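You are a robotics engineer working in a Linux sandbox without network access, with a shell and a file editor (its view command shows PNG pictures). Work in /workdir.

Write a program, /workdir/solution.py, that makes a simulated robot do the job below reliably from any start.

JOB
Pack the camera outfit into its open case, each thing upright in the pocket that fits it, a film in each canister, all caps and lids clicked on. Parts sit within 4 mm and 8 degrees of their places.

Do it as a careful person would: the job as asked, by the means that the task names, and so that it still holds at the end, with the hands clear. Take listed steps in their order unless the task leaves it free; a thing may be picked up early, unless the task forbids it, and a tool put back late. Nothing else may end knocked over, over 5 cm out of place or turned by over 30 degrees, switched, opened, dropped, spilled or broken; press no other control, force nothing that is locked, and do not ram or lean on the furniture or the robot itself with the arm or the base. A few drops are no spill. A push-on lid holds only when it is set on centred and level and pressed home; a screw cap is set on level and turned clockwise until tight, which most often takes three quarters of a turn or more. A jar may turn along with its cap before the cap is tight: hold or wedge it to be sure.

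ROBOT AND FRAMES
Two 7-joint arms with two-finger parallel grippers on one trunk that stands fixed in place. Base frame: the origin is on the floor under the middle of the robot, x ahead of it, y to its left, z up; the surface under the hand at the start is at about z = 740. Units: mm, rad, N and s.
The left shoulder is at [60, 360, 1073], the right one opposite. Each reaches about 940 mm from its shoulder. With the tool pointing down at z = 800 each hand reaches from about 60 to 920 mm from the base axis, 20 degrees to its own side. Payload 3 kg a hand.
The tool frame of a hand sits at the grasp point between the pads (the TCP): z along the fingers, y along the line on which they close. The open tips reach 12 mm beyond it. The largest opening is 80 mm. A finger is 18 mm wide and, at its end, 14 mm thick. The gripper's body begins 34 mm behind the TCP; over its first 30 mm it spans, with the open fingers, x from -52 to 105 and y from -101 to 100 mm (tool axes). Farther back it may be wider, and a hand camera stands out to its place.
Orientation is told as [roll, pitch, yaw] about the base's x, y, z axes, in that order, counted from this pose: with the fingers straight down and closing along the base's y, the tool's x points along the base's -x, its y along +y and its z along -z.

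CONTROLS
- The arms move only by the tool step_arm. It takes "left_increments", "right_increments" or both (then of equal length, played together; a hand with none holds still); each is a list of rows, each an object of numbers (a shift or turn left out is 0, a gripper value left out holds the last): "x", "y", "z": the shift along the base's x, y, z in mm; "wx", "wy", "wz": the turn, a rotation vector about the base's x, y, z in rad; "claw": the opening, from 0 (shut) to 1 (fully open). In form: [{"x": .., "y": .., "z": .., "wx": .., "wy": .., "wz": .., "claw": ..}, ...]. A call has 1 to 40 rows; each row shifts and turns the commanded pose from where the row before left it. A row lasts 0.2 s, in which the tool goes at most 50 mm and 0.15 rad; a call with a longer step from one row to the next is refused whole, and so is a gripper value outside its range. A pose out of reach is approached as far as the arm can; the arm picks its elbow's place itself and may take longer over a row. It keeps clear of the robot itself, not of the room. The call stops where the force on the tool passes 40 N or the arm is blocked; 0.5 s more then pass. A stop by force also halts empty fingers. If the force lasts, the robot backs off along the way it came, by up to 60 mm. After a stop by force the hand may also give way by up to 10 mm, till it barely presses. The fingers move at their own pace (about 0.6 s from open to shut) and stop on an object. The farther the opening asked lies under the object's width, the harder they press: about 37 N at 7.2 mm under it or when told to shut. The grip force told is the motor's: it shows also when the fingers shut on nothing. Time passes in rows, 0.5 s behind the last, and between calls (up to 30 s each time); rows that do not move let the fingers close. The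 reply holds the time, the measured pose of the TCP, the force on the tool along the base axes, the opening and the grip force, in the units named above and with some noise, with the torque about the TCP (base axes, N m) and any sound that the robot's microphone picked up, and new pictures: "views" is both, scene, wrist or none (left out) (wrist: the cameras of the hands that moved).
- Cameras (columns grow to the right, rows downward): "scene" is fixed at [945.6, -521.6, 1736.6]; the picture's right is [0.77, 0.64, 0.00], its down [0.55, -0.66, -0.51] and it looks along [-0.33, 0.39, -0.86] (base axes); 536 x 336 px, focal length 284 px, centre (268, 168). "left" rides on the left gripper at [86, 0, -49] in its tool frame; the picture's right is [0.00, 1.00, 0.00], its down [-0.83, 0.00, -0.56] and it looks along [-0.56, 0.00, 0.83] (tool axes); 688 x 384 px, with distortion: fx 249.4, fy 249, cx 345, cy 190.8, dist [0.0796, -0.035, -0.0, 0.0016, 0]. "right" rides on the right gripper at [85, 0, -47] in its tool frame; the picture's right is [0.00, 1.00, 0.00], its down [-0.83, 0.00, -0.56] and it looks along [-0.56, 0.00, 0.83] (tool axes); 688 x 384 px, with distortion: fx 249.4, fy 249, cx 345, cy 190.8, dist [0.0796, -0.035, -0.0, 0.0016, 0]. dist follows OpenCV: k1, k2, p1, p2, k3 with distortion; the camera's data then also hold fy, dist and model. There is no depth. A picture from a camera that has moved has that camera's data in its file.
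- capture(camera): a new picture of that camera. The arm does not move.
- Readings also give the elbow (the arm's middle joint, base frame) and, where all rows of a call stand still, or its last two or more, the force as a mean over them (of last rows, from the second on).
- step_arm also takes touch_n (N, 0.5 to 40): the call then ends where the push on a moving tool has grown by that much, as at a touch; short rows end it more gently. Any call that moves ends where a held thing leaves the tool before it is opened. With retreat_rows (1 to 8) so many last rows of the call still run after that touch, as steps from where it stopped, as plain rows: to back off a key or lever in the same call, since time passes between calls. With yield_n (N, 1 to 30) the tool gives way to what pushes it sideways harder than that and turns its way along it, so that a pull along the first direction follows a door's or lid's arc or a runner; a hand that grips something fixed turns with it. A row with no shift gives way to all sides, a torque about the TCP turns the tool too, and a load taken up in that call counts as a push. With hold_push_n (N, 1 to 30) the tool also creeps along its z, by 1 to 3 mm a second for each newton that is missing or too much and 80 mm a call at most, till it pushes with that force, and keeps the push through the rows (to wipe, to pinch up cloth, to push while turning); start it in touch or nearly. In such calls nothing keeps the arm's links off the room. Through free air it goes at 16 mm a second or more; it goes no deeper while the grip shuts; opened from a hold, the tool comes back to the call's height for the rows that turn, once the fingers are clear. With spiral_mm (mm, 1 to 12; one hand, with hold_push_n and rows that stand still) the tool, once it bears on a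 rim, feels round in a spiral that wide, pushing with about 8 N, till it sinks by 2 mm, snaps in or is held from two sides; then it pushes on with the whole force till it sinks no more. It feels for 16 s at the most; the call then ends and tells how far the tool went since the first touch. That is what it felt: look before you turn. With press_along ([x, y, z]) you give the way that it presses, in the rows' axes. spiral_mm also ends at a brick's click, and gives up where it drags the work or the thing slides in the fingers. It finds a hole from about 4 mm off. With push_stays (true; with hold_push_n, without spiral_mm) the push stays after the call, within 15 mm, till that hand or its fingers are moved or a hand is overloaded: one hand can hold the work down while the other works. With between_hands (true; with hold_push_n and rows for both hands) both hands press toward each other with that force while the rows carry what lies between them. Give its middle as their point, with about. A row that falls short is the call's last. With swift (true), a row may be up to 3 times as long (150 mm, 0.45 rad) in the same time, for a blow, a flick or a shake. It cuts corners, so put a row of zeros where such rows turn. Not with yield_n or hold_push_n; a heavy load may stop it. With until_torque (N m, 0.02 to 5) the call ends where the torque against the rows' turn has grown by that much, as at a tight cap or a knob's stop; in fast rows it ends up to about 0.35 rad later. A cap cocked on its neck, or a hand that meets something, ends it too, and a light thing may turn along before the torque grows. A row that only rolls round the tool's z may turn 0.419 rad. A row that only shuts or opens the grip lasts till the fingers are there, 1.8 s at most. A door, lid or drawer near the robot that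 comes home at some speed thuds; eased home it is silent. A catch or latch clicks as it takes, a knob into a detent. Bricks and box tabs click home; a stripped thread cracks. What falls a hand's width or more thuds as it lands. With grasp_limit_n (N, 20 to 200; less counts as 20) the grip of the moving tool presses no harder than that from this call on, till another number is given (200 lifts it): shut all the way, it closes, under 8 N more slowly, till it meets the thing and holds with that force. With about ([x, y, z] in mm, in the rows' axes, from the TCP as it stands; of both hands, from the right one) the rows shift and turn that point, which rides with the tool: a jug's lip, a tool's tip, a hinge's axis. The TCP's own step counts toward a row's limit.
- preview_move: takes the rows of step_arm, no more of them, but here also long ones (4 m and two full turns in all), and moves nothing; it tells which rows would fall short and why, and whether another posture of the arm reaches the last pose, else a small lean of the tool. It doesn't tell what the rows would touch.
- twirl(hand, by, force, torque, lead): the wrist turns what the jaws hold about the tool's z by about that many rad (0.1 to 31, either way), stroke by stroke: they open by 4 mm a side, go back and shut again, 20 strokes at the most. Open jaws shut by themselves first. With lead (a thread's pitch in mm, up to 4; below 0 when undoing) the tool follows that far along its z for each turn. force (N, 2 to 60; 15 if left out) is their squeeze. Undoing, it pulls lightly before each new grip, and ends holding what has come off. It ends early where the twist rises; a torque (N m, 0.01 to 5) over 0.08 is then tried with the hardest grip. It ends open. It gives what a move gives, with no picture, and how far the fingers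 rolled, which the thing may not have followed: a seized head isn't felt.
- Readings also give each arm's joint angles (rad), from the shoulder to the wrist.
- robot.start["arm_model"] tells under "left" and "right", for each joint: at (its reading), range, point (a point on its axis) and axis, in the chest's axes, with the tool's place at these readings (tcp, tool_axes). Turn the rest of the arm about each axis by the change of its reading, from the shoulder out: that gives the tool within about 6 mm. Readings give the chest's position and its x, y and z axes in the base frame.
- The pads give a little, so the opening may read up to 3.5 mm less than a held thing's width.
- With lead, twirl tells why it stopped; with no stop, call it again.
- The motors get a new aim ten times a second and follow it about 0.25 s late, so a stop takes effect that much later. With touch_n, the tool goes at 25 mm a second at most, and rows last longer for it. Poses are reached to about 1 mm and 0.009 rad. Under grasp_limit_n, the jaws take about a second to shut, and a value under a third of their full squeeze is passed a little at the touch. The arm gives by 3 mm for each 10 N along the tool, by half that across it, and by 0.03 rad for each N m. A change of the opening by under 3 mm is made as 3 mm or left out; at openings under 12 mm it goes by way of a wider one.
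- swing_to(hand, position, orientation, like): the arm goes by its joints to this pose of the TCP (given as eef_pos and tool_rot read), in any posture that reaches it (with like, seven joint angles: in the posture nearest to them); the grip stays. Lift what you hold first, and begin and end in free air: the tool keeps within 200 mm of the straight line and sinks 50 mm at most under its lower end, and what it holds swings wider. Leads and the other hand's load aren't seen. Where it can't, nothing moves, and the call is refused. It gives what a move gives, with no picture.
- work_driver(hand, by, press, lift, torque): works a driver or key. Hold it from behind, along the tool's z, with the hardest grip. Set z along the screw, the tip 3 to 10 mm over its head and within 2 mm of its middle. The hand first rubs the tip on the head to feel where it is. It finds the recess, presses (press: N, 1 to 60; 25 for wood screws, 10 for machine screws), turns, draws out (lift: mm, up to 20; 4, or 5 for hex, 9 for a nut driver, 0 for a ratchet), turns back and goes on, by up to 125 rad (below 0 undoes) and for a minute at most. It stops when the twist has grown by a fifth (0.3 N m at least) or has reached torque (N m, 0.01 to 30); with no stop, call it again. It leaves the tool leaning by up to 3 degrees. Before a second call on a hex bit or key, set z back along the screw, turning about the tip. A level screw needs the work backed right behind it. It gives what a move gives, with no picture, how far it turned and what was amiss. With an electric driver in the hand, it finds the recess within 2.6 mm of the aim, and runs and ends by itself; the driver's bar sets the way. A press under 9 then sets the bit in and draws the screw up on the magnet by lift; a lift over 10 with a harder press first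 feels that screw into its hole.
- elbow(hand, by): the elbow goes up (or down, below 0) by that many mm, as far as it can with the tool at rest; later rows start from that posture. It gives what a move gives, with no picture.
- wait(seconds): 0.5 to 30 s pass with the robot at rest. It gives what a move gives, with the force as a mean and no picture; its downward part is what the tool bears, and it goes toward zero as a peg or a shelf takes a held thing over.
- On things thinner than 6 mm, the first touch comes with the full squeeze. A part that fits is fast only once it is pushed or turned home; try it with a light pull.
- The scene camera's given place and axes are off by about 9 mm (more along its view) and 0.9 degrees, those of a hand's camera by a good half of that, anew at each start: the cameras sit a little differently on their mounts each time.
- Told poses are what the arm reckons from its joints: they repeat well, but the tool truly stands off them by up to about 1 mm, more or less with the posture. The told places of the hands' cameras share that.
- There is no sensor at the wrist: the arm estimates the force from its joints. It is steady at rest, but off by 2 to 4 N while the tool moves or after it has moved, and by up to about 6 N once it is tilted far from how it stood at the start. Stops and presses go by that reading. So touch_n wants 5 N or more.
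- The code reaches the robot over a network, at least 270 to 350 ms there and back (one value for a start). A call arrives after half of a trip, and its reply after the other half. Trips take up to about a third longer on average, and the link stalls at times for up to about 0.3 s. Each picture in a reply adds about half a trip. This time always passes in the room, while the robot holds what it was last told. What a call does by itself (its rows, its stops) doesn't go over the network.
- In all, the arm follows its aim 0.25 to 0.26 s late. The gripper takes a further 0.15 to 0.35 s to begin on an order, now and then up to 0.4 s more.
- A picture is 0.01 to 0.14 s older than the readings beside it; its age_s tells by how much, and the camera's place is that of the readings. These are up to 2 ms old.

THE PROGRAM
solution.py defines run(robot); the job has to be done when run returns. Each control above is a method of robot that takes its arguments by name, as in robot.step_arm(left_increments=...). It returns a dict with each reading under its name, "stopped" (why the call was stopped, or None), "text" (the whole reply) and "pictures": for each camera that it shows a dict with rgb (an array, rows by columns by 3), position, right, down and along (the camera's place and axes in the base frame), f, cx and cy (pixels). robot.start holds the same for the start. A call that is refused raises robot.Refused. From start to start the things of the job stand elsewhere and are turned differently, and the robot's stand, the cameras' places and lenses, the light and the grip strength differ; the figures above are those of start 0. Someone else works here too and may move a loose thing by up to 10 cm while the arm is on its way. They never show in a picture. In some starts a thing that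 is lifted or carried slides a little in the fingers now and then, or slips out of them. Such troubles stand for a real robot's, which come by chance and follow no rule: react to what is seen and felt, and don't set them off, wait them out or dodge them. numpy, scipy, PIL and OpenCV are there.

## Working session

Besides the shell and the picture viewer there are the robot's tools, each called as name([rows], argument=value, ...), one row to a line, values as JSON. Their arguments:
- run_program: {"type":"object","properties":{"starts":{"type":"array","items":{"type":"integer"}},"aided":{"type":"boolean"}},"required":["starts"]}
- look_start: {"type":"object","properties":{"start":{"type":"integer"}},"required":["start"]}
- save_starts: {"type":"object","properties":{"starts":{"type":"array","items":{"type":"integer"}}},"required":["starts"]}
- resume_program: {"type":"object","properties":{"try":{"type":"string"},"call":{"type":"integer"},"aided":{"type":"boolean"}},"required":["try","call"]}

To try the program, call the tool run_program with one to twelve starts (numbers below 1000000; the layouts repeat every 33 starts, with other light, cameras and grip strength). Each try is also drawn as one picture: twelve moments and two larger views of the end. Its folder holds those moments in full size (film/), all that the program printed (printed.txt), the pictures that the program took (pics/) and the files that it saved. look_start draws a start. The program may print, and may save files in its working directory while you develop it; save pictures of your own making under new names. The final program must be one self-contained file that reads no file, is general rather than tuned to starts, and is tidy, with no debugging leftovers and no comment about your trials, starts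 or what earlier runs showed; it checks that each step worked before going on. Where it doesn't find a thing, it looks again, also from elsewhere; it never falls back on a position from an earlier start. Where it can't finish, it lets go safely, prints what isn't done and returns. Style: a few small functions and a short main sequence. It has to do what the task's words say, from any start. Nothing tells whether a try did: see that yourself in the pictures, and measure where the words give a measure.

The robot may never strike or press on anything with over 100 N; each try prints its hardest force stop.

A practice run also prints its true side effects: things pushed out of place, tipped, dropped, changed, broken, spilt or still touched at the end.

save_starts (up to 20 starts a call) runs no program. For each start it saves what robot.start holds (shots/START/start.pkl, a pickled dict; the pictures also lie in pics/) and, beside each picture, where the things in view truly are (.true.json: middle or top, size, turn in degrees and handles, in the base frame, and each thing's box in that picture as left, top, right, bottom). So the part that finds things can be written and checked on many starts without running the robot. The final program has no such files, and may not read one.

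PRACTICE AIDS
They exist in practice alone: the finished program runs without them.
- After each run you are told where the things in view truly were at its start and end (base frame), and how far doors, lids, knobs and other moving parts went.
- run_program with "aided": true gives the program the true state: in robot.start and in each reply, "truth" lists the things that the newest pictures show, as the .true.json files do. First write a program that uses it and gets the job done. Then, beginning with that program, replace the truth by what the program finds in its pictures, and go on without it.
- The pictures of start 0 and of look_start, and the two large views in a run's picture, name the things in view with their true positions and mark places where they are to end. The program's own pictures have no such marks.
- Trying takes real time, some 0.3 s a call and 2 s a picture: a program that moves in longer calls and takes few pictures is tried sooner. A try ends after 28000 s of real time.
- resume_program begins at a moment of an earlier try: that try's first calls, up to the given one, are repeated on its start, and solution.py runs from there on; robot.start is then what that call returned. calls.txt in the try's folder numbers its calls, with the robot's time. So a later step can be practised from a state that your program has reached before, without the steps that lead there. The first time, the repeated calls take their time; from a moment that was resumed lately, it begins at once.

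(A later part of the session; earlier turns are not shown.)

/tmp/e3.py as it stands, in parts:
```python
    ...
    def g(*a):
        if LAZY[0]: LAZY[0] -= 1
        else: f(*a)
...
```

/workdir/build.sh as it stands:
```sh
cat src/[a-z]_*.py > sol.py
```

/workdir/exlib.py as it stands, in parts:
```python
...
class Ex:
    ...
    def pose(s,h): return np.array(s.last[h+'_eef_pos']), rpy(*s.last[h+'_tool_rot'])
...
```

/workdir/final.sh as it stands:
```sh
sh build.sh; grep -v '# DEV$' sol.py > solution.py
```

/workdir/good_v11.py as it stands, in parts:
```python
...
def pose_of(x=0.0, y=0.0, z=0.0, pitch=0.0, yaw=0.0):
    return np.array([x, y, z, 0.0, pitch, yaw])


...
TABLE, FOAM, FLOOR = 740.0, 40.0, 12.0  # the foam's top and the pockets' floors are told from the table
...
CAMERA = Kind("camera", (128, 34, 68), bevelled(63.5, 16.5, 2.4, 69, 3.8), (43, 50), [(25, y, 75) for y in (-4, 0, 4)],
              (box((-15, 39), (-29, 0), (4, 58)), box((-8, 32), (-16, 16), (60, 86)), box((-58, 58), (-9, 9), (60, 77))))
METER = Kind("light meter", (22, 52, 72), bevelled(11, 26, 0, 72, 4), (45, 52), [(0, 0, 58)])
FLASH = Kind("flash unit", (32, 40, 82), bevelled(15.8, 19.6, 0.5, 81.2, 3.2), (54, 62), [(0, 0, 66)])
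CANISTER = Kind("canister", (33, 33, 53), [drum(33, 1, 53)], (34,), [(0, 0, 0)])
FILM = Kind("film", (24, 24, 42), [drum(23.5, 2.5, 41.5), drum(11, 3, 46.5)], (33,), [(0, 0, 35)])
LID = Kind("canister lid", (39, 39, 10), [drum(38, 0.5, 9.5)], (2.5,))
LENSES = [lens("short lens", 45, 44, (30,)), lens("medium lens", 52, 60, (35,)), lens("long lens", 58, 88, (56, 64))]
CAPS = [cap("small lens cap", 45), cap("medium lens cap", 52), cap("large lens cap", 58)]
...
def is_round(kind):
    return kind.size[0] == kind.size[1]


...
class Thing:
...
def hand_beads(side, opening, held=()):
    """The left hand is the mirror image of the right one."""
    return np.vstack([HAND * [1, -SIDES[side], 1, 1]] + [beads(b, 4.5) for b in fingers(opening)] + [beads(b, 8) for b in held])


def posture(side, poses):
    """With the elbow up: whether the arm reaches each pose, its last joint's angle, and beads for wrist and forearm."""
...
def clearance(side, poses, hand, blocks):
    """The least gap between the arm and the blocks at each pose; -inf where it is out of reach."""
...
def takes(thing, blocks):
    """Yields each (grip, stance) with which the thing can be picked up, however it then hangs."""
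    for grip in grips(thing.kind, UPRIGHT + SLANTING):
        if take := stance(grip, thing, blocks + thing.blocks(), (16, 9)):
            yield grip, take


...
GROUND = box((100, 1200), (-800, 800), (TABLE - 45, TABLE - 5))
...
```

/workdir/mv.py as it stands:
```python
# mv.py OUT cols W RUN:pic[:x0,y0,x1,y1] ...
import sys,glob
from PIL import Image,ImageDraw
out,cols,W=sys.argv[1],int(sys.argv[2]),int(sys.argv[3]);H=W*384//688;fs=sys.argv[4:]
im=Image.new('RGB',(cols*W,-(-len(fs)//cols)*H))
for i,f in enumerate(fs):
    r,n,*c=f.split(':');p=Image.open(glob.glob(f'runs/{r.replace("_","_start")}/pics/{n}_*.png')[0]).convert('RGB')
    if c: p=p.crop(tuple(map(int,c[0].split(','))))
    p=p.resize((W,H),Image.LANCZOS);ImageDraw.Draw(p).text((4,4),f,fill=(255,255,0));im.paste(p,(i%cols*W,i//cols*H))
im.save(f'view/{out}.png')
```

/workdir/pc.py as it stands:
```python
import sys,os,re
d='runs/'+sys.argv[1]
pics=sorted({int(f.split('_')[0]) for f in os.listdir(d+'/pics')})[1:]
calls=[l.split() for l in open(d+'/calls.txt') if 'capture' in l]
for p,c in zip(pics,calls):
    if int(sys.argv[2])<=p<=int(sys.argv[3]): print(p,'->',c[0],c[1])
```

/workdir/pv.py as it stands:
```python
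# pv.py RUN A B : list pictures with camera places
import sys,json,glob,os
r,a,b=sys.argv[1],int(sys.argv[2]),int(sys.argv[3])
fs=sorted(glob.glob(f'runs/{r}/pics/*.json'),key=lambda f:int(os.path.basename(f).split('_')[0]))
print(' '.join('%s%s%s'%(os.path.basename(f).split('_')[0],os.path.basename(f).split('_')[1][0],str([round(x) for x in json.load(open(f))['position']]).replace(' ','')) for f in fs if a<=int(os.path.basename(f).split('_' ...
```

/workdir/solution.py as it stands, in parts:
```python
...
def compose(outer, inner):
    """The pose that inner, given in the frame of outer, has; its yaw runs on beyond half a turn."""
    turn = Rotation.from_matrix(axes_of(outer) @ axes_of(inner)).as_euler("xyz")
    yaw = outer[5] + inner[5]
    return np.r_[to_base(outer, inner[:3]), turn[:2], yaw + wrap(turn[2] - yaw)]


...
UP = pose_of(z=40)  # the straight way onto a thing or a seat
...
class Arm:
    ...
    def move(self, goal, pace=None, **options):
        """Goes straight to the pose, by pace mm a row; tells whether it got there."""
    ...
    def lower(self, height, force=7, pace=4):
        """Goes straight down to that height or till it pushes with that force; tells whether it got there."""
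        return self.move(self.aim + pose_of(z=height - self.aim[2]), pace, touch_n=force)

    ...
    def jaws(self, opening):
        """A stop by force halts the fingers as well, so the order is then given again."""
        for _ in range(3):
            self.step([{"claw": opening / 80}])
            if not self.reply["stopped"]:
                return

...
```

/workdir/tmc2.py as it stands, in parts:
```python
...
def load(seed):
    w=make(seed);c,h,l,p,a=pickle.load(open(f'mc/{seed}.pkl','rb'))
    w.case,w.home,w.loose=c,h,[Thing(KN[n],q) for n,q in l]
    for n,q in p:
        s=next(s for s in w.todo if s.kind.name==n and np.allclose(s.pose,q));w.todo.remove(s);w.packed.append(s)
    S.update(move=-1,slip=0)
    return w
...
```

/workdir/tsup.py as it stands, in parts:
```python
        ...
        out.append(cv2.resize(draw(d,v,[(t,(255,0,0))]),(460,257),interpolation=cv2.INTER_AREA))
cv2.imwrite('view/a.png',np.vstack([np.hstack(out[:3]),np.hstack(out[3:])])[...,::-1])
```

run_program(starts=[246,247,248,249,250,251,252,253,254,255])

```text
start 246: the program ran to its end; ended at 1445 s after 741 calls; force stops 0; side effects: none; picture: runs/046_start246/film.png
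truly, at the start (base frame, mm): film camera middle [677.0, 305.0, 783.0], turned 57.0 degrees; light meter middle [892.0, 60.0, 776.0], turned -67.0 degrees; flash unit middle [562.0, 229.0, 781.0], turned -180.0 degrees; short lens middle [452.0, 306.0, 762.0], turned -76.0 degrees; medium lens middle [410.0, 207.0, 770.0], turned -3.0 degrees; long lens middle [828.0, 366.0, 784.0], turned 42.0 degrees; film canister middle [783.0, -251.0, 766.0], turned 49.0 degrees; film roll middle [655.0, -487.0, 763.0], turned 170.0 degrees; film canister middle [952.0, -311.0, 766.0], turned -31.0 degrees; film roll middle [907.0, -127.0, 763.0], turned 51.0 degrees; film canister middle [701.0, -359.0, 766.0], turned -61.0 degrees; film roll middle [878.0, -178.0, 763.0], turned 146.0 degrees; small lens cap middle [573.0, -499.0, 746.0], turned 46.0 degrees; medium lens cap middle [465.0, -219.0, 746.0], turned -145.0 degrees; large lens cap middle [424.0, -383.0, 746.0], turned 6.0 degrees; canister lid middle [693.0, -282.0, 745.0], turned -3.0 degrees
truly, at the end (base frame, mm): film camera middle [700.0, 73.0, 795.0], turned -90.0 degrees; light meter middle [607.0, 125.0, 788.0], turned -90.0 degrees; flash unit middle [607.0, 65.0, 793.0], turned -91.0 degrees; short lens middle [605.0, -152.0, 774.0], turned -100.0 degrees; medium lens middle [699.0, -140.0, 782.0], turned -141.0 degrees; long lens middle [698.0, -52.0, 796.0], turned 20.0 degrees; film canister middle [605.0, -96.0, 778.0], turned 65.0 degrees; film canister middle [606.0, 4.0, 778.0], turned -84.0 degrees; film canister middle [605.0, -46.0, 778.0], turned -27.0 degrees; small lens cap middle [605.0, -152.0, 794.0], turned 91.0 degrees; medium lens cap middle [699.0, -140.0, 810.0], turned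 -157.0 degrees; large lens cap middle [698.0, -52.0, 838.0], turned 30.0 degrees; canister lid middle [606.0, 3.0, 804.0], turned 3.0 degrees; canister lid middle [605.0, -96.0, 804.0], turned 9.0 degrees; canister lid middle [605.0, -46.0, 804.0], turned -28.0 degrees
setback: the camera is not where it was
all packed

start 247: the program ran to its end; ended at 1328 s after 655 calls; force stops 0; side effects: none; picture: runs/046_start247/film.png
truly, at the start (base frame, mm): film camera middle [864.0, 333.0, 783.0], turned 41.0 degrees; light meter middle [644.0, 420.0, 776.0], turned 143.0 degrees; flash unit middle [512.0, 344.0, 781.0], turned -108.0 degrees; short lens middle [564.0, 423.0, 762.0], turned -159.0 degrees; medium lens middle [646.0, 315.0, 770.0], turned 93.0 degrees; long lens middle [765.0, 540.0, 784.0], turned 81.0 degrees; film canister middle [919.0, -151.0, 766.0], turned -21.0 degrees; film roll middle [481.0, -62.0, 763.0], turned 86.0 degrees; film canister middle [671.0, -172.0, 766.0], turned 0.0 degrees; film roll middle [823.0, -105.0, 763.0], turned -21.0 degrees; film canister middle [768.0, -262.0, 766.0], turned 105.0 degrees; film roll middle [659.0, -312.0, 763.0], turned 140.0 degrees; small lens cap middle [665.0, -381.0, 746.0], turned 26.0 degrees; medium lens cap middle [428.0, -342.0, 746.0], turned -177.0 degrees; large lens cap middle [557.0, -196.0, 746.0], turned -10.0 degrees; canister lid middle [859.0, -356.0, 745.0], turned 142.0 degrees
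truly, at the end (base frame, mm): film camera middle [698.0, 173.0, 795.0], turned -90.0 degrees; light meter middle [604.0, 226.0, 788.0], turned 90.0 degrees; flash unit middle [605.0, 166.0, 793.0], turned -90.0 degrees; short lens middle [603.0, -50.0, 774.0], turned 133.0 degrees; medium lens middle [695.0, -40.0, 782.0], turned 82.0 degrees; long lens middle [695.0, 49.0, 796.0], turned 45.0 degrees; film canister middle [604.0, 3.0, 778.0], turned -100.0 degrees; small lens cap middle [603.0, -50.0, 794.0], turned 61.0 degrees; medium lens cap middle [695.0, -40.0, 810.0], turned -178.0 degrees; large lens cap middle [695.0, 49.0, 838.0], turned -12.0 degrees; canister lid middle [604.0, 104.0, 804.0], turned 108.0 degrees; canister lid middle [603.0, 53.0, 804.0], turned -18.0 degrees; canister lid middle [604.0, 3.0, 804.0], turned 66.0 degrees
all packed

start 248: the program ran to its end; ended at 1088 s after 553 calls; force stops 0; side effects: none; picture: runs/046_start248/film.png
truly, at the start (base frame, mm): film camera middle [712.0, 260.0, 783.0], turned -137.0 degrees; light meter middle [547.0, 362.0, 776.0], turned 45.0 degrees; flash unit middle [412.0, 282.0, 781.0], turned -16.0 degrees; short lens middle [934.0, 170.0, 762.0], turned 13.0 degrees; medium lens middle [816.0, 389.0, 770.0], turned -130.0 degrees; long lens middle [698.0, 409.0, 784.0], turned -59.0 degrees; film canister middle [686.0, -299.0, 766.0], turned -56.0 degrees; film roll middle [756.0, -267.0, 763.0], turned -54.0 degrees; film canister middle [788.0, -514.0, 766.0], turned -33.0 degrees; film roll middle [728.0, -362.0, 763.0], turned 84.0 degrees; film canister middle [648.0, -380.0, 766.0], turned -11.0 degrees; film roll middle [506.0, -373.0, 763.0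], turned 67.0 degrees; small lens cap middle [719.0, -467.0, 746.0], turned -118.0 degrees; medium lens cap middle [416.0, -236.0, 746.0], turned -44.0 degrees; large lens cap middle [467.0, -143.0, 746.0], turned 28.0 degrees; canister lid middle [881.0, -292.0, 745.0], turned 5.0 degrees
truly, at the end (base frame, mm): film camera middle [698.0, 73.0, 795.0], turned -89.0 degrees; light meter middle [607.0, 127.0, 788.0], turned -90.0 degrees; flash unit middle [606.0, 64.0, 793.0], turned -90.0 degrees; short lens middle [606.0, -151.0, 774.0], turned 71.0 degrees; medium lens middle [698.0, -140.0, 782.0], turned -152.0 degrees; long lens middle [700.0, -51.0, 796.0], turned -81.0 degrees; film canister middle [607.0, -98.0, 778.0], turned -35.0 degrees; film canister middle [608.0, -46.0, 778.0], turned 12.0 degrees; film canister middle [607.0, 3.0, 778.0], turned 29.0 degrees; small lens cap middle [606.0, -151.0, 794.0], turned -83.0 degrees; medium lens cap middle [698.0, -140.0, 810.0], turned -55.0 degrees; large lens cap middle [700.0, -51.0, 838.0], turned 28.0 degrees; canister lid middle [607.0, 3.0, 804.0], turned 14.0 degrees; canister lid middle [607.0, -98.0, 804.0], turned 97.0 degrees; canister lid middle [608.0, -46.0, 804.0], turned -165.0 degrees
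all packed

start 249: the program ran to its end; ended at 847 s after 441 calls; force stops 0; side effects: none; picture: runs/046_start249/film.png
truly, at the start (base frame, mm): film camera middle [662.0, 369.0, 783.0], turned 89.0 degrees; light meter middle [703.0, 506.0, 776.0], turned -48.0 degrees; flash unit middle [896.0, 466.0, 781.0], turned -94.0 degrees; short lens middle [425.0, 184.0, 762.0], turned -134.0 degrees; medium lens middle [514.0, 456.0, 770.0], turned -42.0 degrees; long lens middle [433.0, 295.0, 784.0], turned -103.0 degrees; film canister middle [732.0, -189.0, 766.0], turned 40.0 degrees; film roll middle [491.0, 163.0, 763.0], turned -153.0 degrees; film canister middle [897.0, -350.0, 766.0], turned -27.0 degrees; film roll middle [476.0, -24.0, 763.0], turned -96.0 degrees; film canister middle [541.0, -317.0, 766.0], turned -126.0 degrees; film roll middle [623.0, -385.0, 763.0], turned 36.0 degrees; small lens cap middle [374.0, -281.0, 746.0], turned 88.0 degrees; medium lens cap middle [520.0, -135.0, 746.0], turned -177.0 degrees; large lens cap middle [621.0, -286.0, 746.0], turned 57.0 degrees; canister lid middle [363.0, -134.0, 745.0], turned -102.0 degrees
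truly, at the end (base frame, mm): film camera middle [702.0, 173.0, 795.0], turned -90.0 degrees; light meter middle [610.0, 226.0, 788.0], turned -90.0 degrees; flash unit middle [610.0, 165.0, 793.0], turned 90.0 degrees; short lens middle [610.0, -51.0, 774.0], turned -134.0 degrees; medium lens middle [700.0, -39.0, 782.0], turned -77.0 degrees; long lens middle [702.0, 49.0, 796.0], turned -116.0 degrees; film canister middle [609.0, 4.0, 778.0], turned -106.0 degrees; small lens cap middle [610.0, -51.0, 794.0], turned 100.0 degrees; medium lens cap middle [700.0, -39.0, 810.0], turned 160.0 degrees; large lens cap middle [702.0, 49.0, 838.0], turned 67.0 degrees; canister lid middle [608.0, 102.0, 804.0], turned -101.0 degrees; canister lid middle [608.0, 54.0, 804.0], turned 17.0 degrees; canister lid middle [609.0, 4.0, 804.0], turned 12.0 degrees
all packed

start 250: the program ran to its end; ended at 987 s after 523 calls; force stops 0; side effects: none; picture: runs/046_start250/film.png
truly, at the start (base frame, mm): film camera middle [513.0, 626.0, 783.0], turned 61.0 degrees; light meter middle [509.0, 372.0, 776.0], turned 63.0 degrees; flash unit middle [730.0, 513.0, 781.0], turned -79.0 degrees; short lens middle [404.0, 272.0, 762.0], turned 40.0 degrees; medium lens middle [590.0, 381.0, 770.0], turned -99.0 degrees; long lens middle [882.0, 372.0, 784.0], turned -18.0 degrees; film canister middle [855.0, -228.0, 766.0], turned -132.0 degrees; film roll middle [763.0, -203.0, 763.0], turned 145.0 degrees; film canister middle [818.0, -327.0, 766.0], turned 169.0 degrees; film roll middle [662.0, -144.0, 763.0], turned -24.0 degrees; film canister middle [398.0, -164.0, 766.0], turned -109.0 degrees; film roll middle [592.0, -406.0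, 763.0], turned -123.0 degrees; small lens cap middle [588.0, -206.0, 746.0], turned -5.0 degrees; medium lens cap middle [437.0, 174.0, 746.0], turned -11.0 degrees; large lens cap middle [407.0, -51.0, 746.0], turned 13.0 degrees; canister lid middle [756.0, -103.0, 745.0], turned 125.0 degrees
truly, at the end (base frame, mm): film camera middle [700.0, 221.0, 795.0], turned -90.0 degrees; light meter middle [608.0, 274.0, 788.0], turned -90.0 degrees; flash unit middle [609.0, 213.0, 793.0], turned -90.0 degrees; short lens middle [609.0, -1.0, 774.0], turned 29.0 degrees; medium lens middle [701.0, 9.0, 782.0], turned -121.0 degrees; long lens middle [701.0, 97.0, 796.0], turned -31.0 degrees; film canister middle [607.0, 153.0, 778.0], turned -177.0 degrees; film canister middle [609.0, 101.0, 778.0], turned -93.0 degrees; small lens cap middle [609.0, -1.0, 794.0], turned 6.0 degrees; medium lens cap middle [701.0, 9.0, 810.0], turned 1.0 degrees; large lens cap middle [701.0, 97.0, 838.0], turned -10.0 degrees; canister lid middle [607.0, 153.0, 804.0], turned 126.0 degrees; canister lid middle [609.0, 101.0, 804.0], turned -44.0 degrees; canister lid middle [607.0, 53.0, 804.0], turned 170.0 degrees
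all packed

start 251: the program ran to its end; ended at 1606 s after 780 calls; force stops 0; side effects: none; picture: runs/046_start251/film.png
truly, at the start (base frame, mm): film camera middle [626.0, 385.0, 783.0], turned 37.0 degrees; light meter middle [630.0, 548.0, 776.0], turned 134.0 degrees; flash unit middle [737.0, 425.0, 781.0], turned 87.0 degrees; short lens middle [483.0, 485.0, 762.0], turned -4.0 degrees; medium lens middle [479.0, 341.0, 770.0], turned -35.0 degrees; long lens middle [831.0, 515.0, 784.0], turned -127.0 degrees; film canister middle [895.0, -46.0, 766.0], turned 106.0 degrees; film roll middle [610.0, -428.0, 763.0], turned 80.0 degrees; film canister middle [819.0, -291.0, 766.0], turned 174.0 degrees; film roll middle [619.0, -208.0, 763.0], turned -50.0 degrees; film canister middle [668.0, -355.0, 766.0], turned -146.0 degrees; film roll middle [470.0, -116.0, 763.0], turned 95.0 degrees; small lens cap middle [879.0, -158.0, 746.0], turned 42.0 degrees; medium lens cap middle [697.0, -498.0, 746.0], turned -159.0 degrees; large lens cap middle [725.0, -257.0, 746.0], turned 108.0 degrees; canister lid middle [538.0, -499.0, 745.0], turned 36.0 degrees
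truly, at the end (base frame, mm): film camera middle [699.0, 125.0, 795.0], turned -90.0 degrees; light meter middle [608.0, 175.0, 788.0], turned 90.0 degrees; flash unit middle [609.0, 115.0, 793.0], turned 90.0 degrees; short lens middle [608.0, -101.0, 774.0], turned -15.0 degrees; medium lens middle [699.0, -90.0, 782.0], turned -45.0 degrees; long lens middle [699.0, -2.0, 796.0], turned -149.0 degrees; film canister middle [608.0, -48.0, 778.0], turned 44.0 degrees; film canister middle [608.0, 3.0, 778.0], turned -130.0 degrees; small lens cap middle [608.0, -101.0, 794.0], turned -111.0 degrees; medium lens cap middle [699.0, -90.0, 810.0], turned -134.0 degrees; large lens cap middle [699.0, -2.0, 838.0], turned 120.0 degrees; canister lid middle [608.0, -48.0, 804.0], turned 73.0 degrees; canister lid middle [608.0, 3.0, 804.0], turned 159.0 degrees; canister lid middle [609.0, 53.0, 804.0], turned -10.0 degrees
setback: the canister slipped
setback: the fallen canister lay the other way round
setback: the film slipped
setback: the film slipped
all packed

start 252: the program ran to its end; ended at 1196 s after 606 calls; force stops 0; side effects: none; picture: runs/046_start252/film.png
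truly, at the start (base frame, mm): film camera middle [560.0, 224.0, 783.0], turned 175.0 degrees; light meter middle [874.0, 99.0, 776.0], turned 14.0 degrees; flash unit middle [483.0, 68.0, 781.0], turned -97.0 degrees; short lens middle [757.0, 290.0, 762.0], turned -33.0 degrees; medium lens middle [646.0, 379.0, 770.0], turned 177.0 degrees; long lens middle [790.0, 129.0, 784.0], turned 135.0 degrees; film canister middle [627.0, -648.0, 766.0], turned -103.0 degrees; film roll middle [584.0, -325.0, 763.0], turned -93.0 degrees; film canister middle [517.0, -383.0, 766.0], turned 160.0 degrees; film roll middle [585.0, -552.0, 763.0], turned -4.0 degrees; film canister middle [671.0, -425.0, 766.0], turned 111.0 degrees; film roll middle [572.0, -417.0, 763.0], turned 56.0 degrees; small lens cap middle [841.0, -325.0, 746.0], turned 55.0 degrees; medium lens cap middle [883.0, -413.0, 746.0], turned 135.0 degrees; large lens cap middle [405.0, -246.0, 746.0], turned 40.0 degrees; canister lid middle [657.0, -537.0, 745.0], turned -25.0 degrees
truly, at the end (base frame, mm): film camera middle [699.0, -27.0, 795.0], turned -90.0 degrees; light meter middle [607.0, 26.0, 788.0], turned -90.0 degrees; flash unit middle [607.0, -35.0, 793.0], turned -90.0 degrees; short lens middle [607.0, -251.0, 774.0], turned 167.0 degrees; medium lens middle [699.0, -239.0, 782.0], turned 26.0 degrees; long lens middle [698.0, -151.0, 796.0], turned 20.0 degrees; film canister middle [608.0, -196.0, 778.0], turned -57.0 degrees; film canister middle [606.0, -96.0, 778.0], turned -168.0 degrees; film canister middle [606.0, -147.0, 778.0], turned 134.0 degrees; small lens cap middle [607.0, -251.0, 794.0], turned 88.0 degrees; medium lens cap middle [699.0, -239.0, 810.0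], turned 135.0 degrees; large lens cap middle [698.0, -151.0, 838.0], turned 40.0 degrees; canister lid middle [606.0, -147.0, 804.0], turned 9.0 degrees; canister lid middle [606.0, -96.0, 804.0], turned 35.0 degrees; canister lid middle [608.0, -196.0, 804.0], turned 120.0 degrees
setback: the medium lens is not where it was
all packed

start 253: the program ran to its end; ended at 1284 s after 657 calls; force stops 0; side effects: none; picture: runs/046_start253/film.png
truly, at the start (base frame, mm): film camera middle [658.0, 333.0, 783.0], turned -97.0 degrees; light meter middle [654.0, 222.0, 776.0], turned -148.0 degrees; flash unit middle [721.0, 323.0, 781.0], turned 2.0 degrees; short lens middle [532.0, 339.0, 762.0], turned -97.0 degrees; medium lens middle [822.0, 188.0, 770.0], turned -32.0 degrees; long lens middle [479.0, 221.0, 784.0], turned -21.0 degrees; film canister middle [712.0, -505.0, 766.0], turned 88.0 degrees; film roll middle [730.0, -236.0, 763.0], turned -103.0 degrees; film canister middle [904.0, -214.0, 766.0], turned 55.0 degrees; film roll middle [553.0, -233.0, 763.0], turned 113.0 degrees; film canister middle [472.0, -354.0, 766.0], turned 28.0 degrees; film roll middle [777.0, -296.0, 763.0], turned 43.0 degrees; small lens cap middle [348.0, -462.0, 746.0], turned 112.0 degrees; medium lens cap middle [593.0, -471.0, 746.0], turned 124.0 degrees; large lens cap middle [792.0, -551.0, 746.0], turned 26.0 degrees; canister lid middle [444.0, -102.0, 745.0], turned 97.0 degrees
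truly, at the end (base frame, mm): film camera middle [701.0, 73.0, 795.0], turned -90.0 degrees; light meter middle [608.0, 124.0, 788.0], turned -90.0 degrees; flash unit middle [608.0, 64.0, 793.0], turned 90.0 degrees; short lens middle [609.0, -152.0, 774.0], turned -165.0 degrees; medium lens middle [700.0, -140.0, 782.0], turned -178.0 degrees; long lens middle [700.0, -53.0, 796.0], turned -26.0 degrees; film canister middle [607.0, -96.0, 778.0], turned 128.0 degrees; film canister middle [608.0, -47.0, 778.0], turned -16.0 degrees; film canister middle [607.0, 3.0, 778.0], turned 66.0 degrees; small lens cap middle [609.0, -152.0, 794.0], turned 169.0 degrees; medium lens cap middle [700.0, -140.0, 810.0], turned 150.0 degrees; large lens cap middle [700.0, -53.0, 838.0], turned 60.0 degrees; canister lid middle [607.0, 3.0, 804.0], turned 94.0 degrees; canister lid middle [608.0, -47.0, 804.0], turned 101.0 degrees; canister lid middle [607.0, -96.0, 804.0], turned -23.0 degrees
setback: the long lens is not where it was
all packed

start 254: the program ran to its end; ended at 1057 s after 540 calls; force stops 0; side effects: none; picture: runs/046_start254/film.png
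truly, at the start (base frame, mm): film camera middle [607.0, 442.0, 783.0], turned -139.0 degrees; light meter middle [771.0, 362.0, 776.0], turned -20.0 degrees; flash unit middle [611.0, 639.0, 781.0], turned 172.0 degrees; short lens middle [452.0, 219.0, 762.0], turned 159.0 degrees; medium lens middle [479.0, 447.0, 770.0], turned 114.0 degrees; long lens middle [770.0, 593.0, 784.0], turned -49.0 degrees; film canister middle [823.0, -58.0, 766.0], turned 128.0 degrees; film roll middle [463.0, -189.0, 763.0], turned 171.0 degrees; film canister middle [791.0, -166.0, 766.0], turned -50.0 degrees; film roll middle [712.0, -374.0, 763.0], turned -124.0 degrees; film canister middle [405.0, -310.0, 766.0], turned -12.0 degrees; film roll middle [717.0, -146.0, 763.0], turned 18.0 degrees; small lens cap middle [516.0, -275.0, 746.0], turned -150.0 degrees; medium lens cap middle [676.0, -289.0, 746.0], turned -74.0 degrees; large lens cap middle [466.0, -45.0, 746.0], turned 133.0 degrees; canister lid middle [861.0, -133.0, 745.0], turned -136.0 degrees
truly, at the end (base frame, mm): film camera middle [700.0, 223.0, 795.0], turned -90.0 degrees; light meter middle [609.0, 276.0, 788.0], turned -90.0 degrees; flash unit middle [608.0, 215.0, 793.0], turned 90.0 degrees; short lens middle [609.0, 0.0, 774.0], turned 148.0 degrees; medium lens middle [700.0, 10.0, 782.0], turned 80.0 degrees; long lens middle [699.0, 98.0, 796.0], turned -83.0 degrees; small lens cap middle [609.0, 0.0, 794.0], turned -128.0 degrees; medium lens cap middle [700.0, 10.0, 810.0], turned -74.0 degrees; large lens cap middle [699.0, 98.0, 838.0], turned 110.0 degrees; canister lid middle [608.0, 152.0, 804.0], turned -114.0 degrees; canister lid middle [608.0, 53.0, 804.0], turned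 46.0 degrees; canister lid middle [607.0, 103.0, 804.0], turned 54.0 degrees
all packed

start 255: the program ran to its end; ended at 1046 s after 552 calls; force stops 0; side effects: none; picture: runs/046_start255/film.png
truly, at the start (base frame, mm): film camera middle [614.0, 243.0, 783.0], turned -8.0 degrees; light meter middle [627.0, 436.0, 776.0], turned 15.0 degrees; flash unit middle [787.0, 376.0, 781.0], turned 129.0 degrees; short lens middle [385.0, 187.0, 762.0], turned -33.0 degrees; medium lens middle [705.0, 405.0, 770.0], turned 174.0 degrees; long lens middle [610.0, 348.0, 784.0], turned 120.0 degrees; film canister middle [951.0, -397.0, 766.0], turned 170.0 degrees; film roll middle [559.0, -430.0, 763.0], turned 128.0 degrees; film canister middle [634.0, -397.0, 766.0], turned -159.0 degrees; film roll middle [888.0, -189.0, 763.0], turned 170.0 degrees; film canister middle [536.0, -343.0, 766.0], turned 20.0 degrees; film roll middle [447.0, -456.0, 763.0], turned -29.0 degrees; small lens cap middle [784.0, -324.0, 746.0], turned -164.0 degrees; medium lens cap middle [618.0, -312.0, 746.0], turned -78.0 degrees; large lens cap middle [461.0, -359.0, 746.0], turned -103.0 degrees; canister lid middle [445.0, -147.0, 745.0], turned 166.0 degrees
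truly, at the end (base frame, mm): film camera middle [702.0, 73.0, 795.0], turned -90.0 degrees; light meter middle [608.0, 127.0, 788.0], turned -90.0 degrees; flash unit middle [609.0, 65.0, 793.0], turned 90.0 degrees; short lens middle [607.0, -150.0, 774.0], turned -22.0 degrees; medium lens middle [699.0, -139.0, 782.0], turned 129.0 degrees; long lens middle [701.0, -50.0, 796.0], turned 107.0 degrees; film canister middle [609.0, 5.0, 778.0], turned 122.0 degrees; film canister middle [608.0, -95.0, 778.0], turned -130.0 degrees; film canister middle [608.0, -46.0, 778.0], turned 41.0 degrees; small lens cap middle [607.0, -150.0, 794.0], turned -140.0 degrees; medium lens cap middle [699.0, -139.0, 810.0], turned -76.0 degrees; large lens cap middle [701.0, -50.0, 838.0], turned -92.0 degrees; canister lid middle [608.0, -46.0, 804.0], turned 164.0 degrees; canister lid middle [946.0, -291.0, 745.0], turned -19.0 degrees; canister lid middle [608.0, -95.0, 804.0], turned 161.0 degrees
setback: the canister lid is not where it was
setback: found no way to move the canister lid
setback: found no way to move the canister lid
setback: found no way to move the canister lid
setback: found no way to move the canister lid
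setback: found no way to move the canister lid
setback: found no way to move the canister lid
setback: found no way to move the canister lid
setback: found no way to move the canister lid
setback: found no way to move the canister lid
setback: found no way to move the canister lid
setback: found no way to move the canister lid
setback: found no way to move the canister lid
setback: found no way to move the canister lid
setback: found no way to move the canister lid
setback: found no way to move the canister lid
not packed: canister lid
```

```bash
cd /workdir && cat > tfar.py <<'EOF'
exec(open('good_v11.py').read())
for kind in (LID,CAPS[2],FILM,CANISTER,LENSES[0],LENSES[2],METER,FLASH,CAMERA):
    row=[]
    for yaw in ([0] if is_round(kind) else [0,.8,1.57,2.4,3.14]):
        last=None
        for r in range(800,960,4):
            T=list(takes(Thing(kind,pose_of(60+r,-360,TABLE,yaw=yaw)),[GROUND]))
            if T: last=(r,max(g.hold[4] for g,_ in T).item())
        row.append(last)
    print(kind.name,row)
for t in (.7,.8,.9,1.0,1.1):
    h=2.5+12*np.cos(t)+9*np.sin(t)
    ok=[r for r in range(800,990,2) if posture('right',pose_of(60+r,-360,TABLE+h,t,np.pi)[None])[0][0] or posture('right',pose_of(60+r,-360,TABLE+h,t,-np.pi)[None])[0][0]]
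    print(t,max(ok),max(clearance('right',pose_of(60+max(ok),-360,TABLE+h,t,y)[None],hand_beads('right',48),[GROUND]) for y in (np.pi,-np.pi))-5)
EOF
OMP_NUM_THREADS=1 python3 tfar.py; python3 pv.py 046_start255 60 330 | tr ' ' '\n' | grep -n "r\[[89]" | tr '\n' ' '; ls shots | tr '\n' ' '; python3 - <<'EOF'
import json,glob
for f in glob.glob('/workdir/shots/24/**/*scene*.true.json',recursive=True):
    d=json.load(open(f)); d=d if isinstance(d,list) else d.get('things',d)
    print([t['centre'] for t in d if t['name']=='canister lid'])
EOF
```

```text
canister lid [(884, 0.8)]
large lens cap [(884, 0.8)]
film [(896, 0.8)]
canister [(900, 0.8)]
short lens [(896, 0.8)]
long lens [(908, 0.8)]
light meter [(904, 0.8), (900, 0.8), (904, 0.8), (904, 0.8), (904, 0.8)]
flash unit [(908, 0.8), (904, 0.8), (908, 0.8), (904, 0.8), (908, 0.8)]
camera [(848, 0.3), (828, -0.3), None, (840, 0.3), (864, 0.3)]
0.7 884 [4.34076944]
0.8 886 [4.3632826]
0.9 886 [4.32221595]
1.0 882 [-17.65000281]
1.1 874 [-40.56783085]
7:078r[941,-505,1113] 8:080r[940,-213,1113] 9:083r[898,-15,1113] 21:153r[902,-311,857] 27:168r[941,-503,1113] 28:170r[941,-212,1114] 29:173r[899,-14,1114] 31:178r[951,-210,898] 32:184r[951,-210,899] 0 1 10 11 12 13 14 15 16 17 18 19 2 20 21 22 23 24 25 26 27 28 29 3 30 31 32 4 5 6 7 8 9 [[445.0, -147.0, 745.0]]
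```

View /workdir/runs/046_start255/film.png

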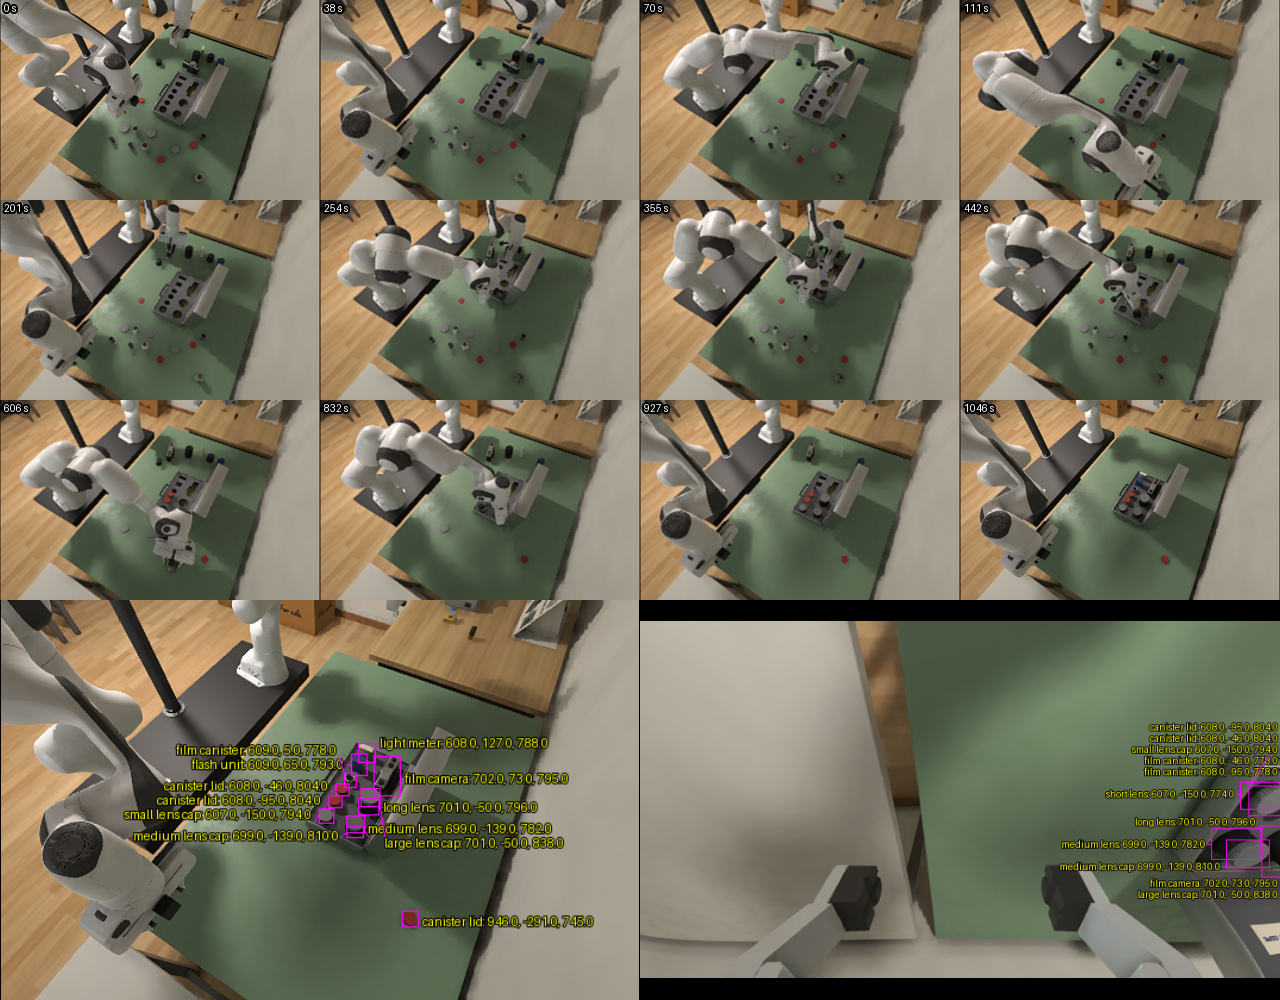

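```bash
cd /workdir && python3 pc.py 046_start255 150 156; cat > dev_v.py <<'EOF'


def run(robot):
    np.set_printoptions(suppress=True, linewidth=200)
    arm = Arm(robot, "right")
    def lid():
        return min((t for t in robot.capture(camera="right")["truth"] if t["name"] == "canister lid"), key=lambda t: -t["centre"][0])
    print(arm.pose.round(2))
    for short in (6, 6, 8, 10):
        c = np.array(lid()["centre"]); head = np.arctan2(c[1] + 360, c[0] - 60)
        hold = pose_of(short, 0, 2.5 + 12 * np.cos(0.8) + 9 * np.sin(0.8), 0.8, 0)
        goals = [compose(pose_of(c[0], c[1], TABLE, yaw=head + y), hold) for y in (np.pi, -np.pi)]
        goal = min(goals, key=lambda g: abs(posture("right", g[None])[1][0] + 0.5))
        arm.jaws(55); arm.move(goal + 2 * UP); arm.move(goal + UP); ok = arm.lower(goal[2]); e = (arm.pose - goal).round(2)
        arm.jaws(0); w = arm.width
        arm.move(goal + UP, pace=10); t1 = lid()
        arm.move(goal + UP + pose_of(-60, 0, 30), pace=20); arm.move(goal + UP, pace=20); t2 = lid()
        print(short, c, ok, e, w, arm.width, t1["centre"], t1["tilt"], t2["centre"], t2["tilt"])
        arm.lower(goal[2]); arm.jaws(55); arm.move(goal + UP)
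EOF
cat good_v11.py dev_v.py > solution.py
```

```text
153 -> 126 270.0
```

resume_program(try="046_start255", call=126, aided=true)

```text
start 255: the program ran to its end; ended at 349 s after 56 calls; force stops 0; side effects: none; picture: runs/047_start255/film.png
truly, at the start (base frame, mm): film camera middle [614.0, 243.0, 783.0], turned -8.0 degrees; light meter middle [627.0, 436.0, 776.0], turned 15.0 degrees; flash unit middle [787.0, 376.0, 781.0], turned 129.0 degrees; short lens middle [385.0, 187.0, 762.0], turned -33.0 degrees; medium lens middle [705.0, 405.0, 770.0], turned 174.0 degrees; long lens middle [610.0, 348.0, 784.0], turned 120.0 degrees; film canister middle [951.0, -397.0, 766.0], turned 170.0 degrees; film roll middle [559.0, -430.0, 763.0], turned 128.0 degrees; film canister middle [634.0, -397.0, 766.0], turned -159.0 degrees; film roll middle [888.0, -189.0, 763.0], turned 170.0 degrees; film canister middle [536.0, -343.0, 766.0], turned 20.0 degrees; film roll middle [447.0, -456.0, 763.0], turned -29.0 degrees; small lens cap middle [784.0, -324.0, 746.0], turned -164.0 degrees; medium lens cap middle [618.0, -312.0, 746.0], turned -78.0 degrees; large lens cap middle [461.0, -359.0, 746.0], turned -103.0 degrees; canister lid middle [445.0, -147.0, 745.0], turned 166.0 degrees
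truly, at the end (base frame, mm): film camera middle [426.0, 302.0, 783.0], turned 107.0 degrees; light meter middle [627.0, 436.0, 776.0], turned 15.0 degrees; flash unit middle [787.0, 376.0, 781.0], turned 129.0 degrees; short lens middle [385.0, 187.0, 762.0], turned -33.0 degrees; medium lens middle [705.0, 405.0, 770.0], turned 174.0 degrees; long lens middle [542.0, 370.0, 784.0], turned 131.0 degrees; film canister middle [951.0, -397.0, 766.0], turned 170.0 degrees; film roll middle [559.0, -430.0, 763.0], turned 128.0 degrees; film canister middle [634.0, -397.0, 766.0], turned -159.0 degrees; film roll middle [888.0, -189.0, 763.0], turned 170.0 degrees; film canister middle [536.0, -343.0, 766.0], turned 20.0 degrees; film roll middle [447.0, -456.0, 763.0], turned -29.0 degrees; small lens cap middle [784.0, -324.0, 746.0], turned -164.0 degrees; medium lens cap middle [618.0, -312.0, 746.0], turned -78.0 degrees; large lens cap middle [461.0, -359.0, 746.0], turned -103.0 degrees; canister lid middle [448.0, -152.0, 745.0], turned 166.0 degrees
[ 856.6  -249.    795.9     0.      0.15    2.2 ]
6 [ 445. -147.  745.] False [ 0.95  0.4  11.28  0.   -0.   -0.  ] 0.0 0.0 [445.0, -147.0, 745.0] 0 [445.0, -147.0, 745.0] 0
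6 [ 446. -149.  745.] False [ 0.86  0.08 11.78  0.    0.    0.  ] 0.0 0.0 [446.0, -149.0, 745.0] 0 [446.0, -149.0, 745.0] 0
8 [ 448. -152.  745.] False [ 2.35  1.28  7.78  0.   -0.01  0.  ] 0.0 0.0 [448.0, -152.0, 745.0] 0 [448.0, -152.0, 745.0] 0
10 [ 448. -152.  745.] False [-0.09 -0.08 11.48  0.   -0.    0.  ] 0.0 0.0 [448.0, -152.0, 745.0] 0 [448.0, -152.0, 745.0] 0
```

```bash
cd /workdir && sed -i 's/    print(arm.pose.round(2))/    arm.move(arm.pose + pose_of(-20, -40, 70)); arm.move(pose_of(930, -291, 850, 0.8, np.pi + 0.08)); print(arm.pose.round(2))/' dev_v.py; cat good_v11.py dev_v.py > solution.py
```

```text
(no output)
```

resume_program(try="046_start255", call=126, aided=true)

```text
start 255: the program ran to its end; ended at 346 s after 58 calls; force stops 0; side effects: none; picture: runs/048_start255/film.png
truly, at the start (base frame, mm): film camera middle [614.0, 243.0, 783.0], turned -8.0 degrees; light meter middle [627.0, 436.0, 776.0], turned 15.0 degrees; flash unit middle [787.0, 376.0, 781.0], turned 129.0 degrees; short lens middle [385.0, 187.0, 762.0], turned -33.0 degrees; medium lens middle [705.0, 405.0, 770.0], turned 174.0 degrees; long lens middle [610.0, 348.0, 784.0], turned 120.0 degrees; film canister middle [951.0, -397.0, 766.0], turned 170.0 degrees; film roll middle [559.0, -430.0, 763.0], turned 128.0 degrees; film canister middle [634.0, -397.0, 766.0], turned -159.0 degrees; film roll middle [888.0, -189.0, 763.0], turned 170.0 degrees; film canister middle [536.0, -343.0, 766.0], turned 20.0 degrees; film roll middle [447.0, -456.0, 763.0], turned -29.0 degrees; small lens cap middle [784.0, -324.0, 746.0], turned -164.0 degrees; medium lens cap middle [618.0, -312.0, 746.0], turned -78.0 degrees; large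 lens cap middle [461.0, -359.0, 746.0], turned -103.0 degrees; canister lid middle [445.0, -147.0, 745.0], turned 166.0 degrees
truly, at the end (base frame, mm): film camera middle [426.0, 302.0, 783.0], turned 107.0 degrees; light meter middle [627.0, 436.0, 776.0], turned 15.0 degrees; flash unit middle [787.0, 376.0, 781.0], turned 129.0 degrees; short lens middle [385.0, 187.0, 762.0], turned -33.0 degrees; medium lens middle [705.0, 405.0, 770.0], turned 174.0 degrees; long lens middle [542.0, 370.0, 784.0], turned 131.0 degrees; film canister middle [951.0, -397.0, 766.0], turned 170.0 degrees; film roll middle [559.0, -430.0, 763.0], turned 128.0 degrees; film canister middle [634.0, -397.0, 766.0], turned -159.0 degrees; film roll middle [886.0, -185.0, 763.0], turned 170.0 degrees; film canister middle [536.0, -343.0, 766.0], turned 20.0 degrees; film roll middle [447.0, -456.0, 763.0], turned -29.0 degrees; small lens cap middle [784.0, -324.0, 746.0], turned -164.0 degrees; medium lens cap middle [618.0, -312.0, 746.0], turned -78.0 degrees; large lens cap middle [461.0, -359.0, 746.0], turned -103.0 degrees; canister lid middle [445.0, -147.0, 745.0], turned 166.0 degrees
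[ 929.9  -290.9   849.8     0.      0.8     3.23]
6 [ 946. -291.  745.] False [ 0.08 -0.03  5.78 -0.01  0.   -0.01] 0.0 0.0 [977.0, -292.0, 745.0] 0 [977.0, -292.0, 745.0] 0
6 [ 977. -292.  745.] False [-3.02 -0.56 71.98  0.   -0.   -0.01] 0.0 0.0 [977.0, -292.0, 745.0] 0 [977.0, -292.0, 745.0] 0
8 [ 977. -292.  745.] False [-3.32 -0.21 62.28 -0.    0.    0.01] 0.0 0.0 [977.0, -292.0, 745.0] 0 [977.0, -292.0, 745.0] 0
10 [ 977. -292.  745.] False [-4.13 -0.16 52.28  0.   -0.    0.  ] 0.0 0.0 [977.0, -292.0, 745.0] 0 [977.0, -292.0, 745.0] 0
```

```bash
cd /workdir && sh final.sh && cmp solution.py runs/046_start246/solution.py && echo "solution.py = the file run in 046"; grep -n -i "truth\|open(\|pickle\|DEV\|start [0-9]\|trial" solution.py; ls runs/046_start246/film; cat > tend.py <<'EOF'
import cv2,numpy as np
o=[]
for s in range(246,256):
    import glob
    f=sorted(glob.glob('runs/046_start%d/film/*'%s)); f=[x for x in f if 'end' not in x][-1]
    im=cv2.imread(f); h,w=im.shape[:2]; im=im[int(.1*h):,int(.17*w):int(.83*w)]
    im=np.clip(cv2.resize(im,(340,290),interpolation=cv2.INTER_CUBIC)*1.25,0,255).astype(np.uint8); cv2.putText(im,str(s),(4,18),0,.6,(0,255,255),2); o.append(im)
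cv2.imwrite('view/a.png',np.vstack([np.hstack(o[:5]),np.hstack(o[5:])]))
EOF
python3 tend.py; python3 pv.py 046_start251 200 720 | tr ' ' '\n' | awk -F'[][,]' '$4<945 && $2>500 && $2<700 && $3>-160 && $3<160' | tr '\n' ' '
```

```text
solution.py = the file run in 046
00_0s.png
01_41s.png
02_79s.png
03_163s.png
04_242s.png
05_340s.png
06_479s.png
07_665s.png
08_871s.png
09_1072s.png
10_1256s.png
11_1445s.png
228r[571,71,885] 246r[569,-137,886] 316l[575,33,931] 318l[575,34,886] 463l[575,34,910] 486r[560,-117,901] 508l[558,77,931] 510l[558,77,886] 532r[560,-71,912] 549r[560,-71,905] 571r[575,-26,933] 573r[575,-27,888] 593r[577,-26,909] 616r[582,-9,926] 636l[560,-28,929] 638l[560,-28,885] 679l[640,-27,936] 681l[640,-27,890] 700r[629,-138,907] 
```

View /workdir/view/a.png

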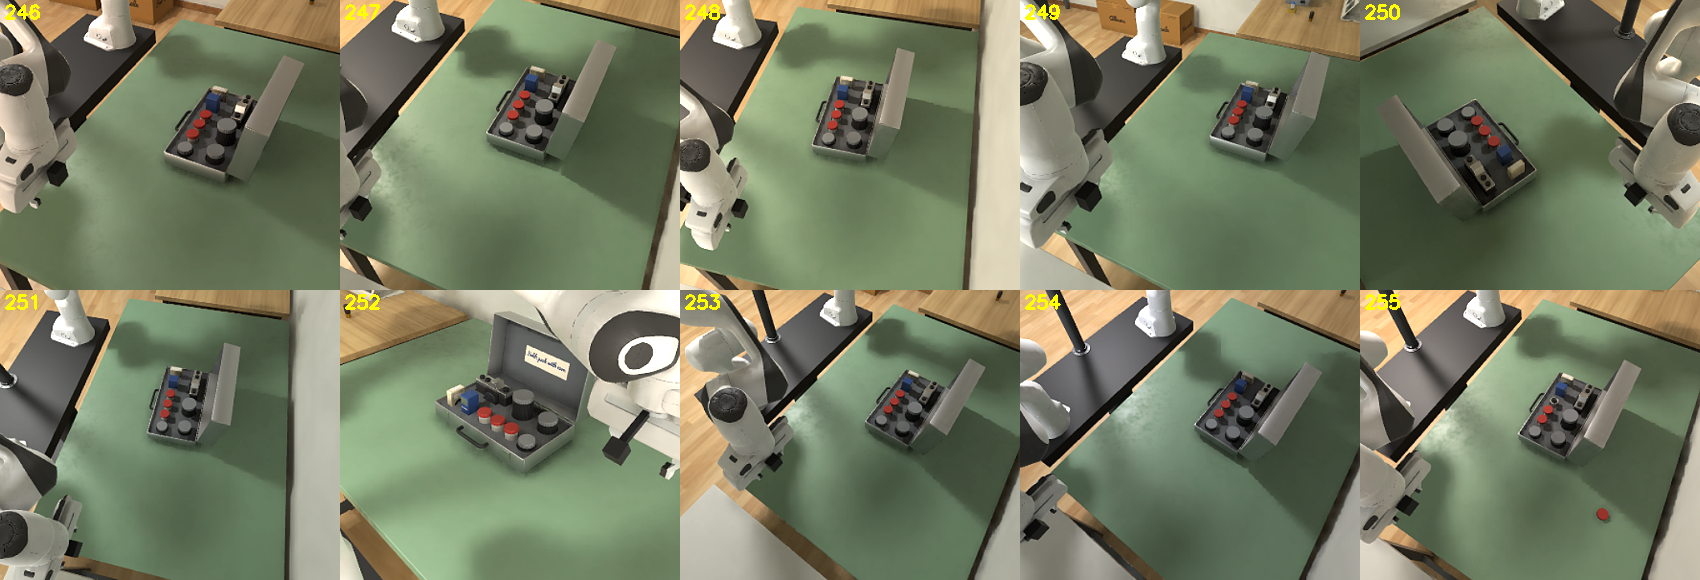

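```bash
cd /workdir && python3 pv.py 046_start251 455 552 | tr ' ' '\n' | tr '\n' ' '; python3 mv.py a 3 400 046_251:463:200,90,490,384 046_251:486:200,90,490,384 046_251:532:200,90,490,384 046_251:549:200,90,490,384 046_251:593:200,90,490,384 046_251:616:200,90,490,384; cmp solution.py good_v11.py && echo same
```

```text
459l[482,525,873] 461l[574,34,955] 463l[575,34,910] 476r[452,-515,843] 481r[452,-516,843] 484r[560,-117,946] 486r[560,-117,901] 499l[309,541,875] 505l[309,541,875] 508l[558,77,931] 510l[558,77,886] 521r[559,-270,875] 526r[558,-270,875] 529r[560,-70,956] 532r[560,-71,912] 540r[403,-248,845] 545r[403,-249,845] 547r[560,-71,950] 549r[560,-71,905] same
```

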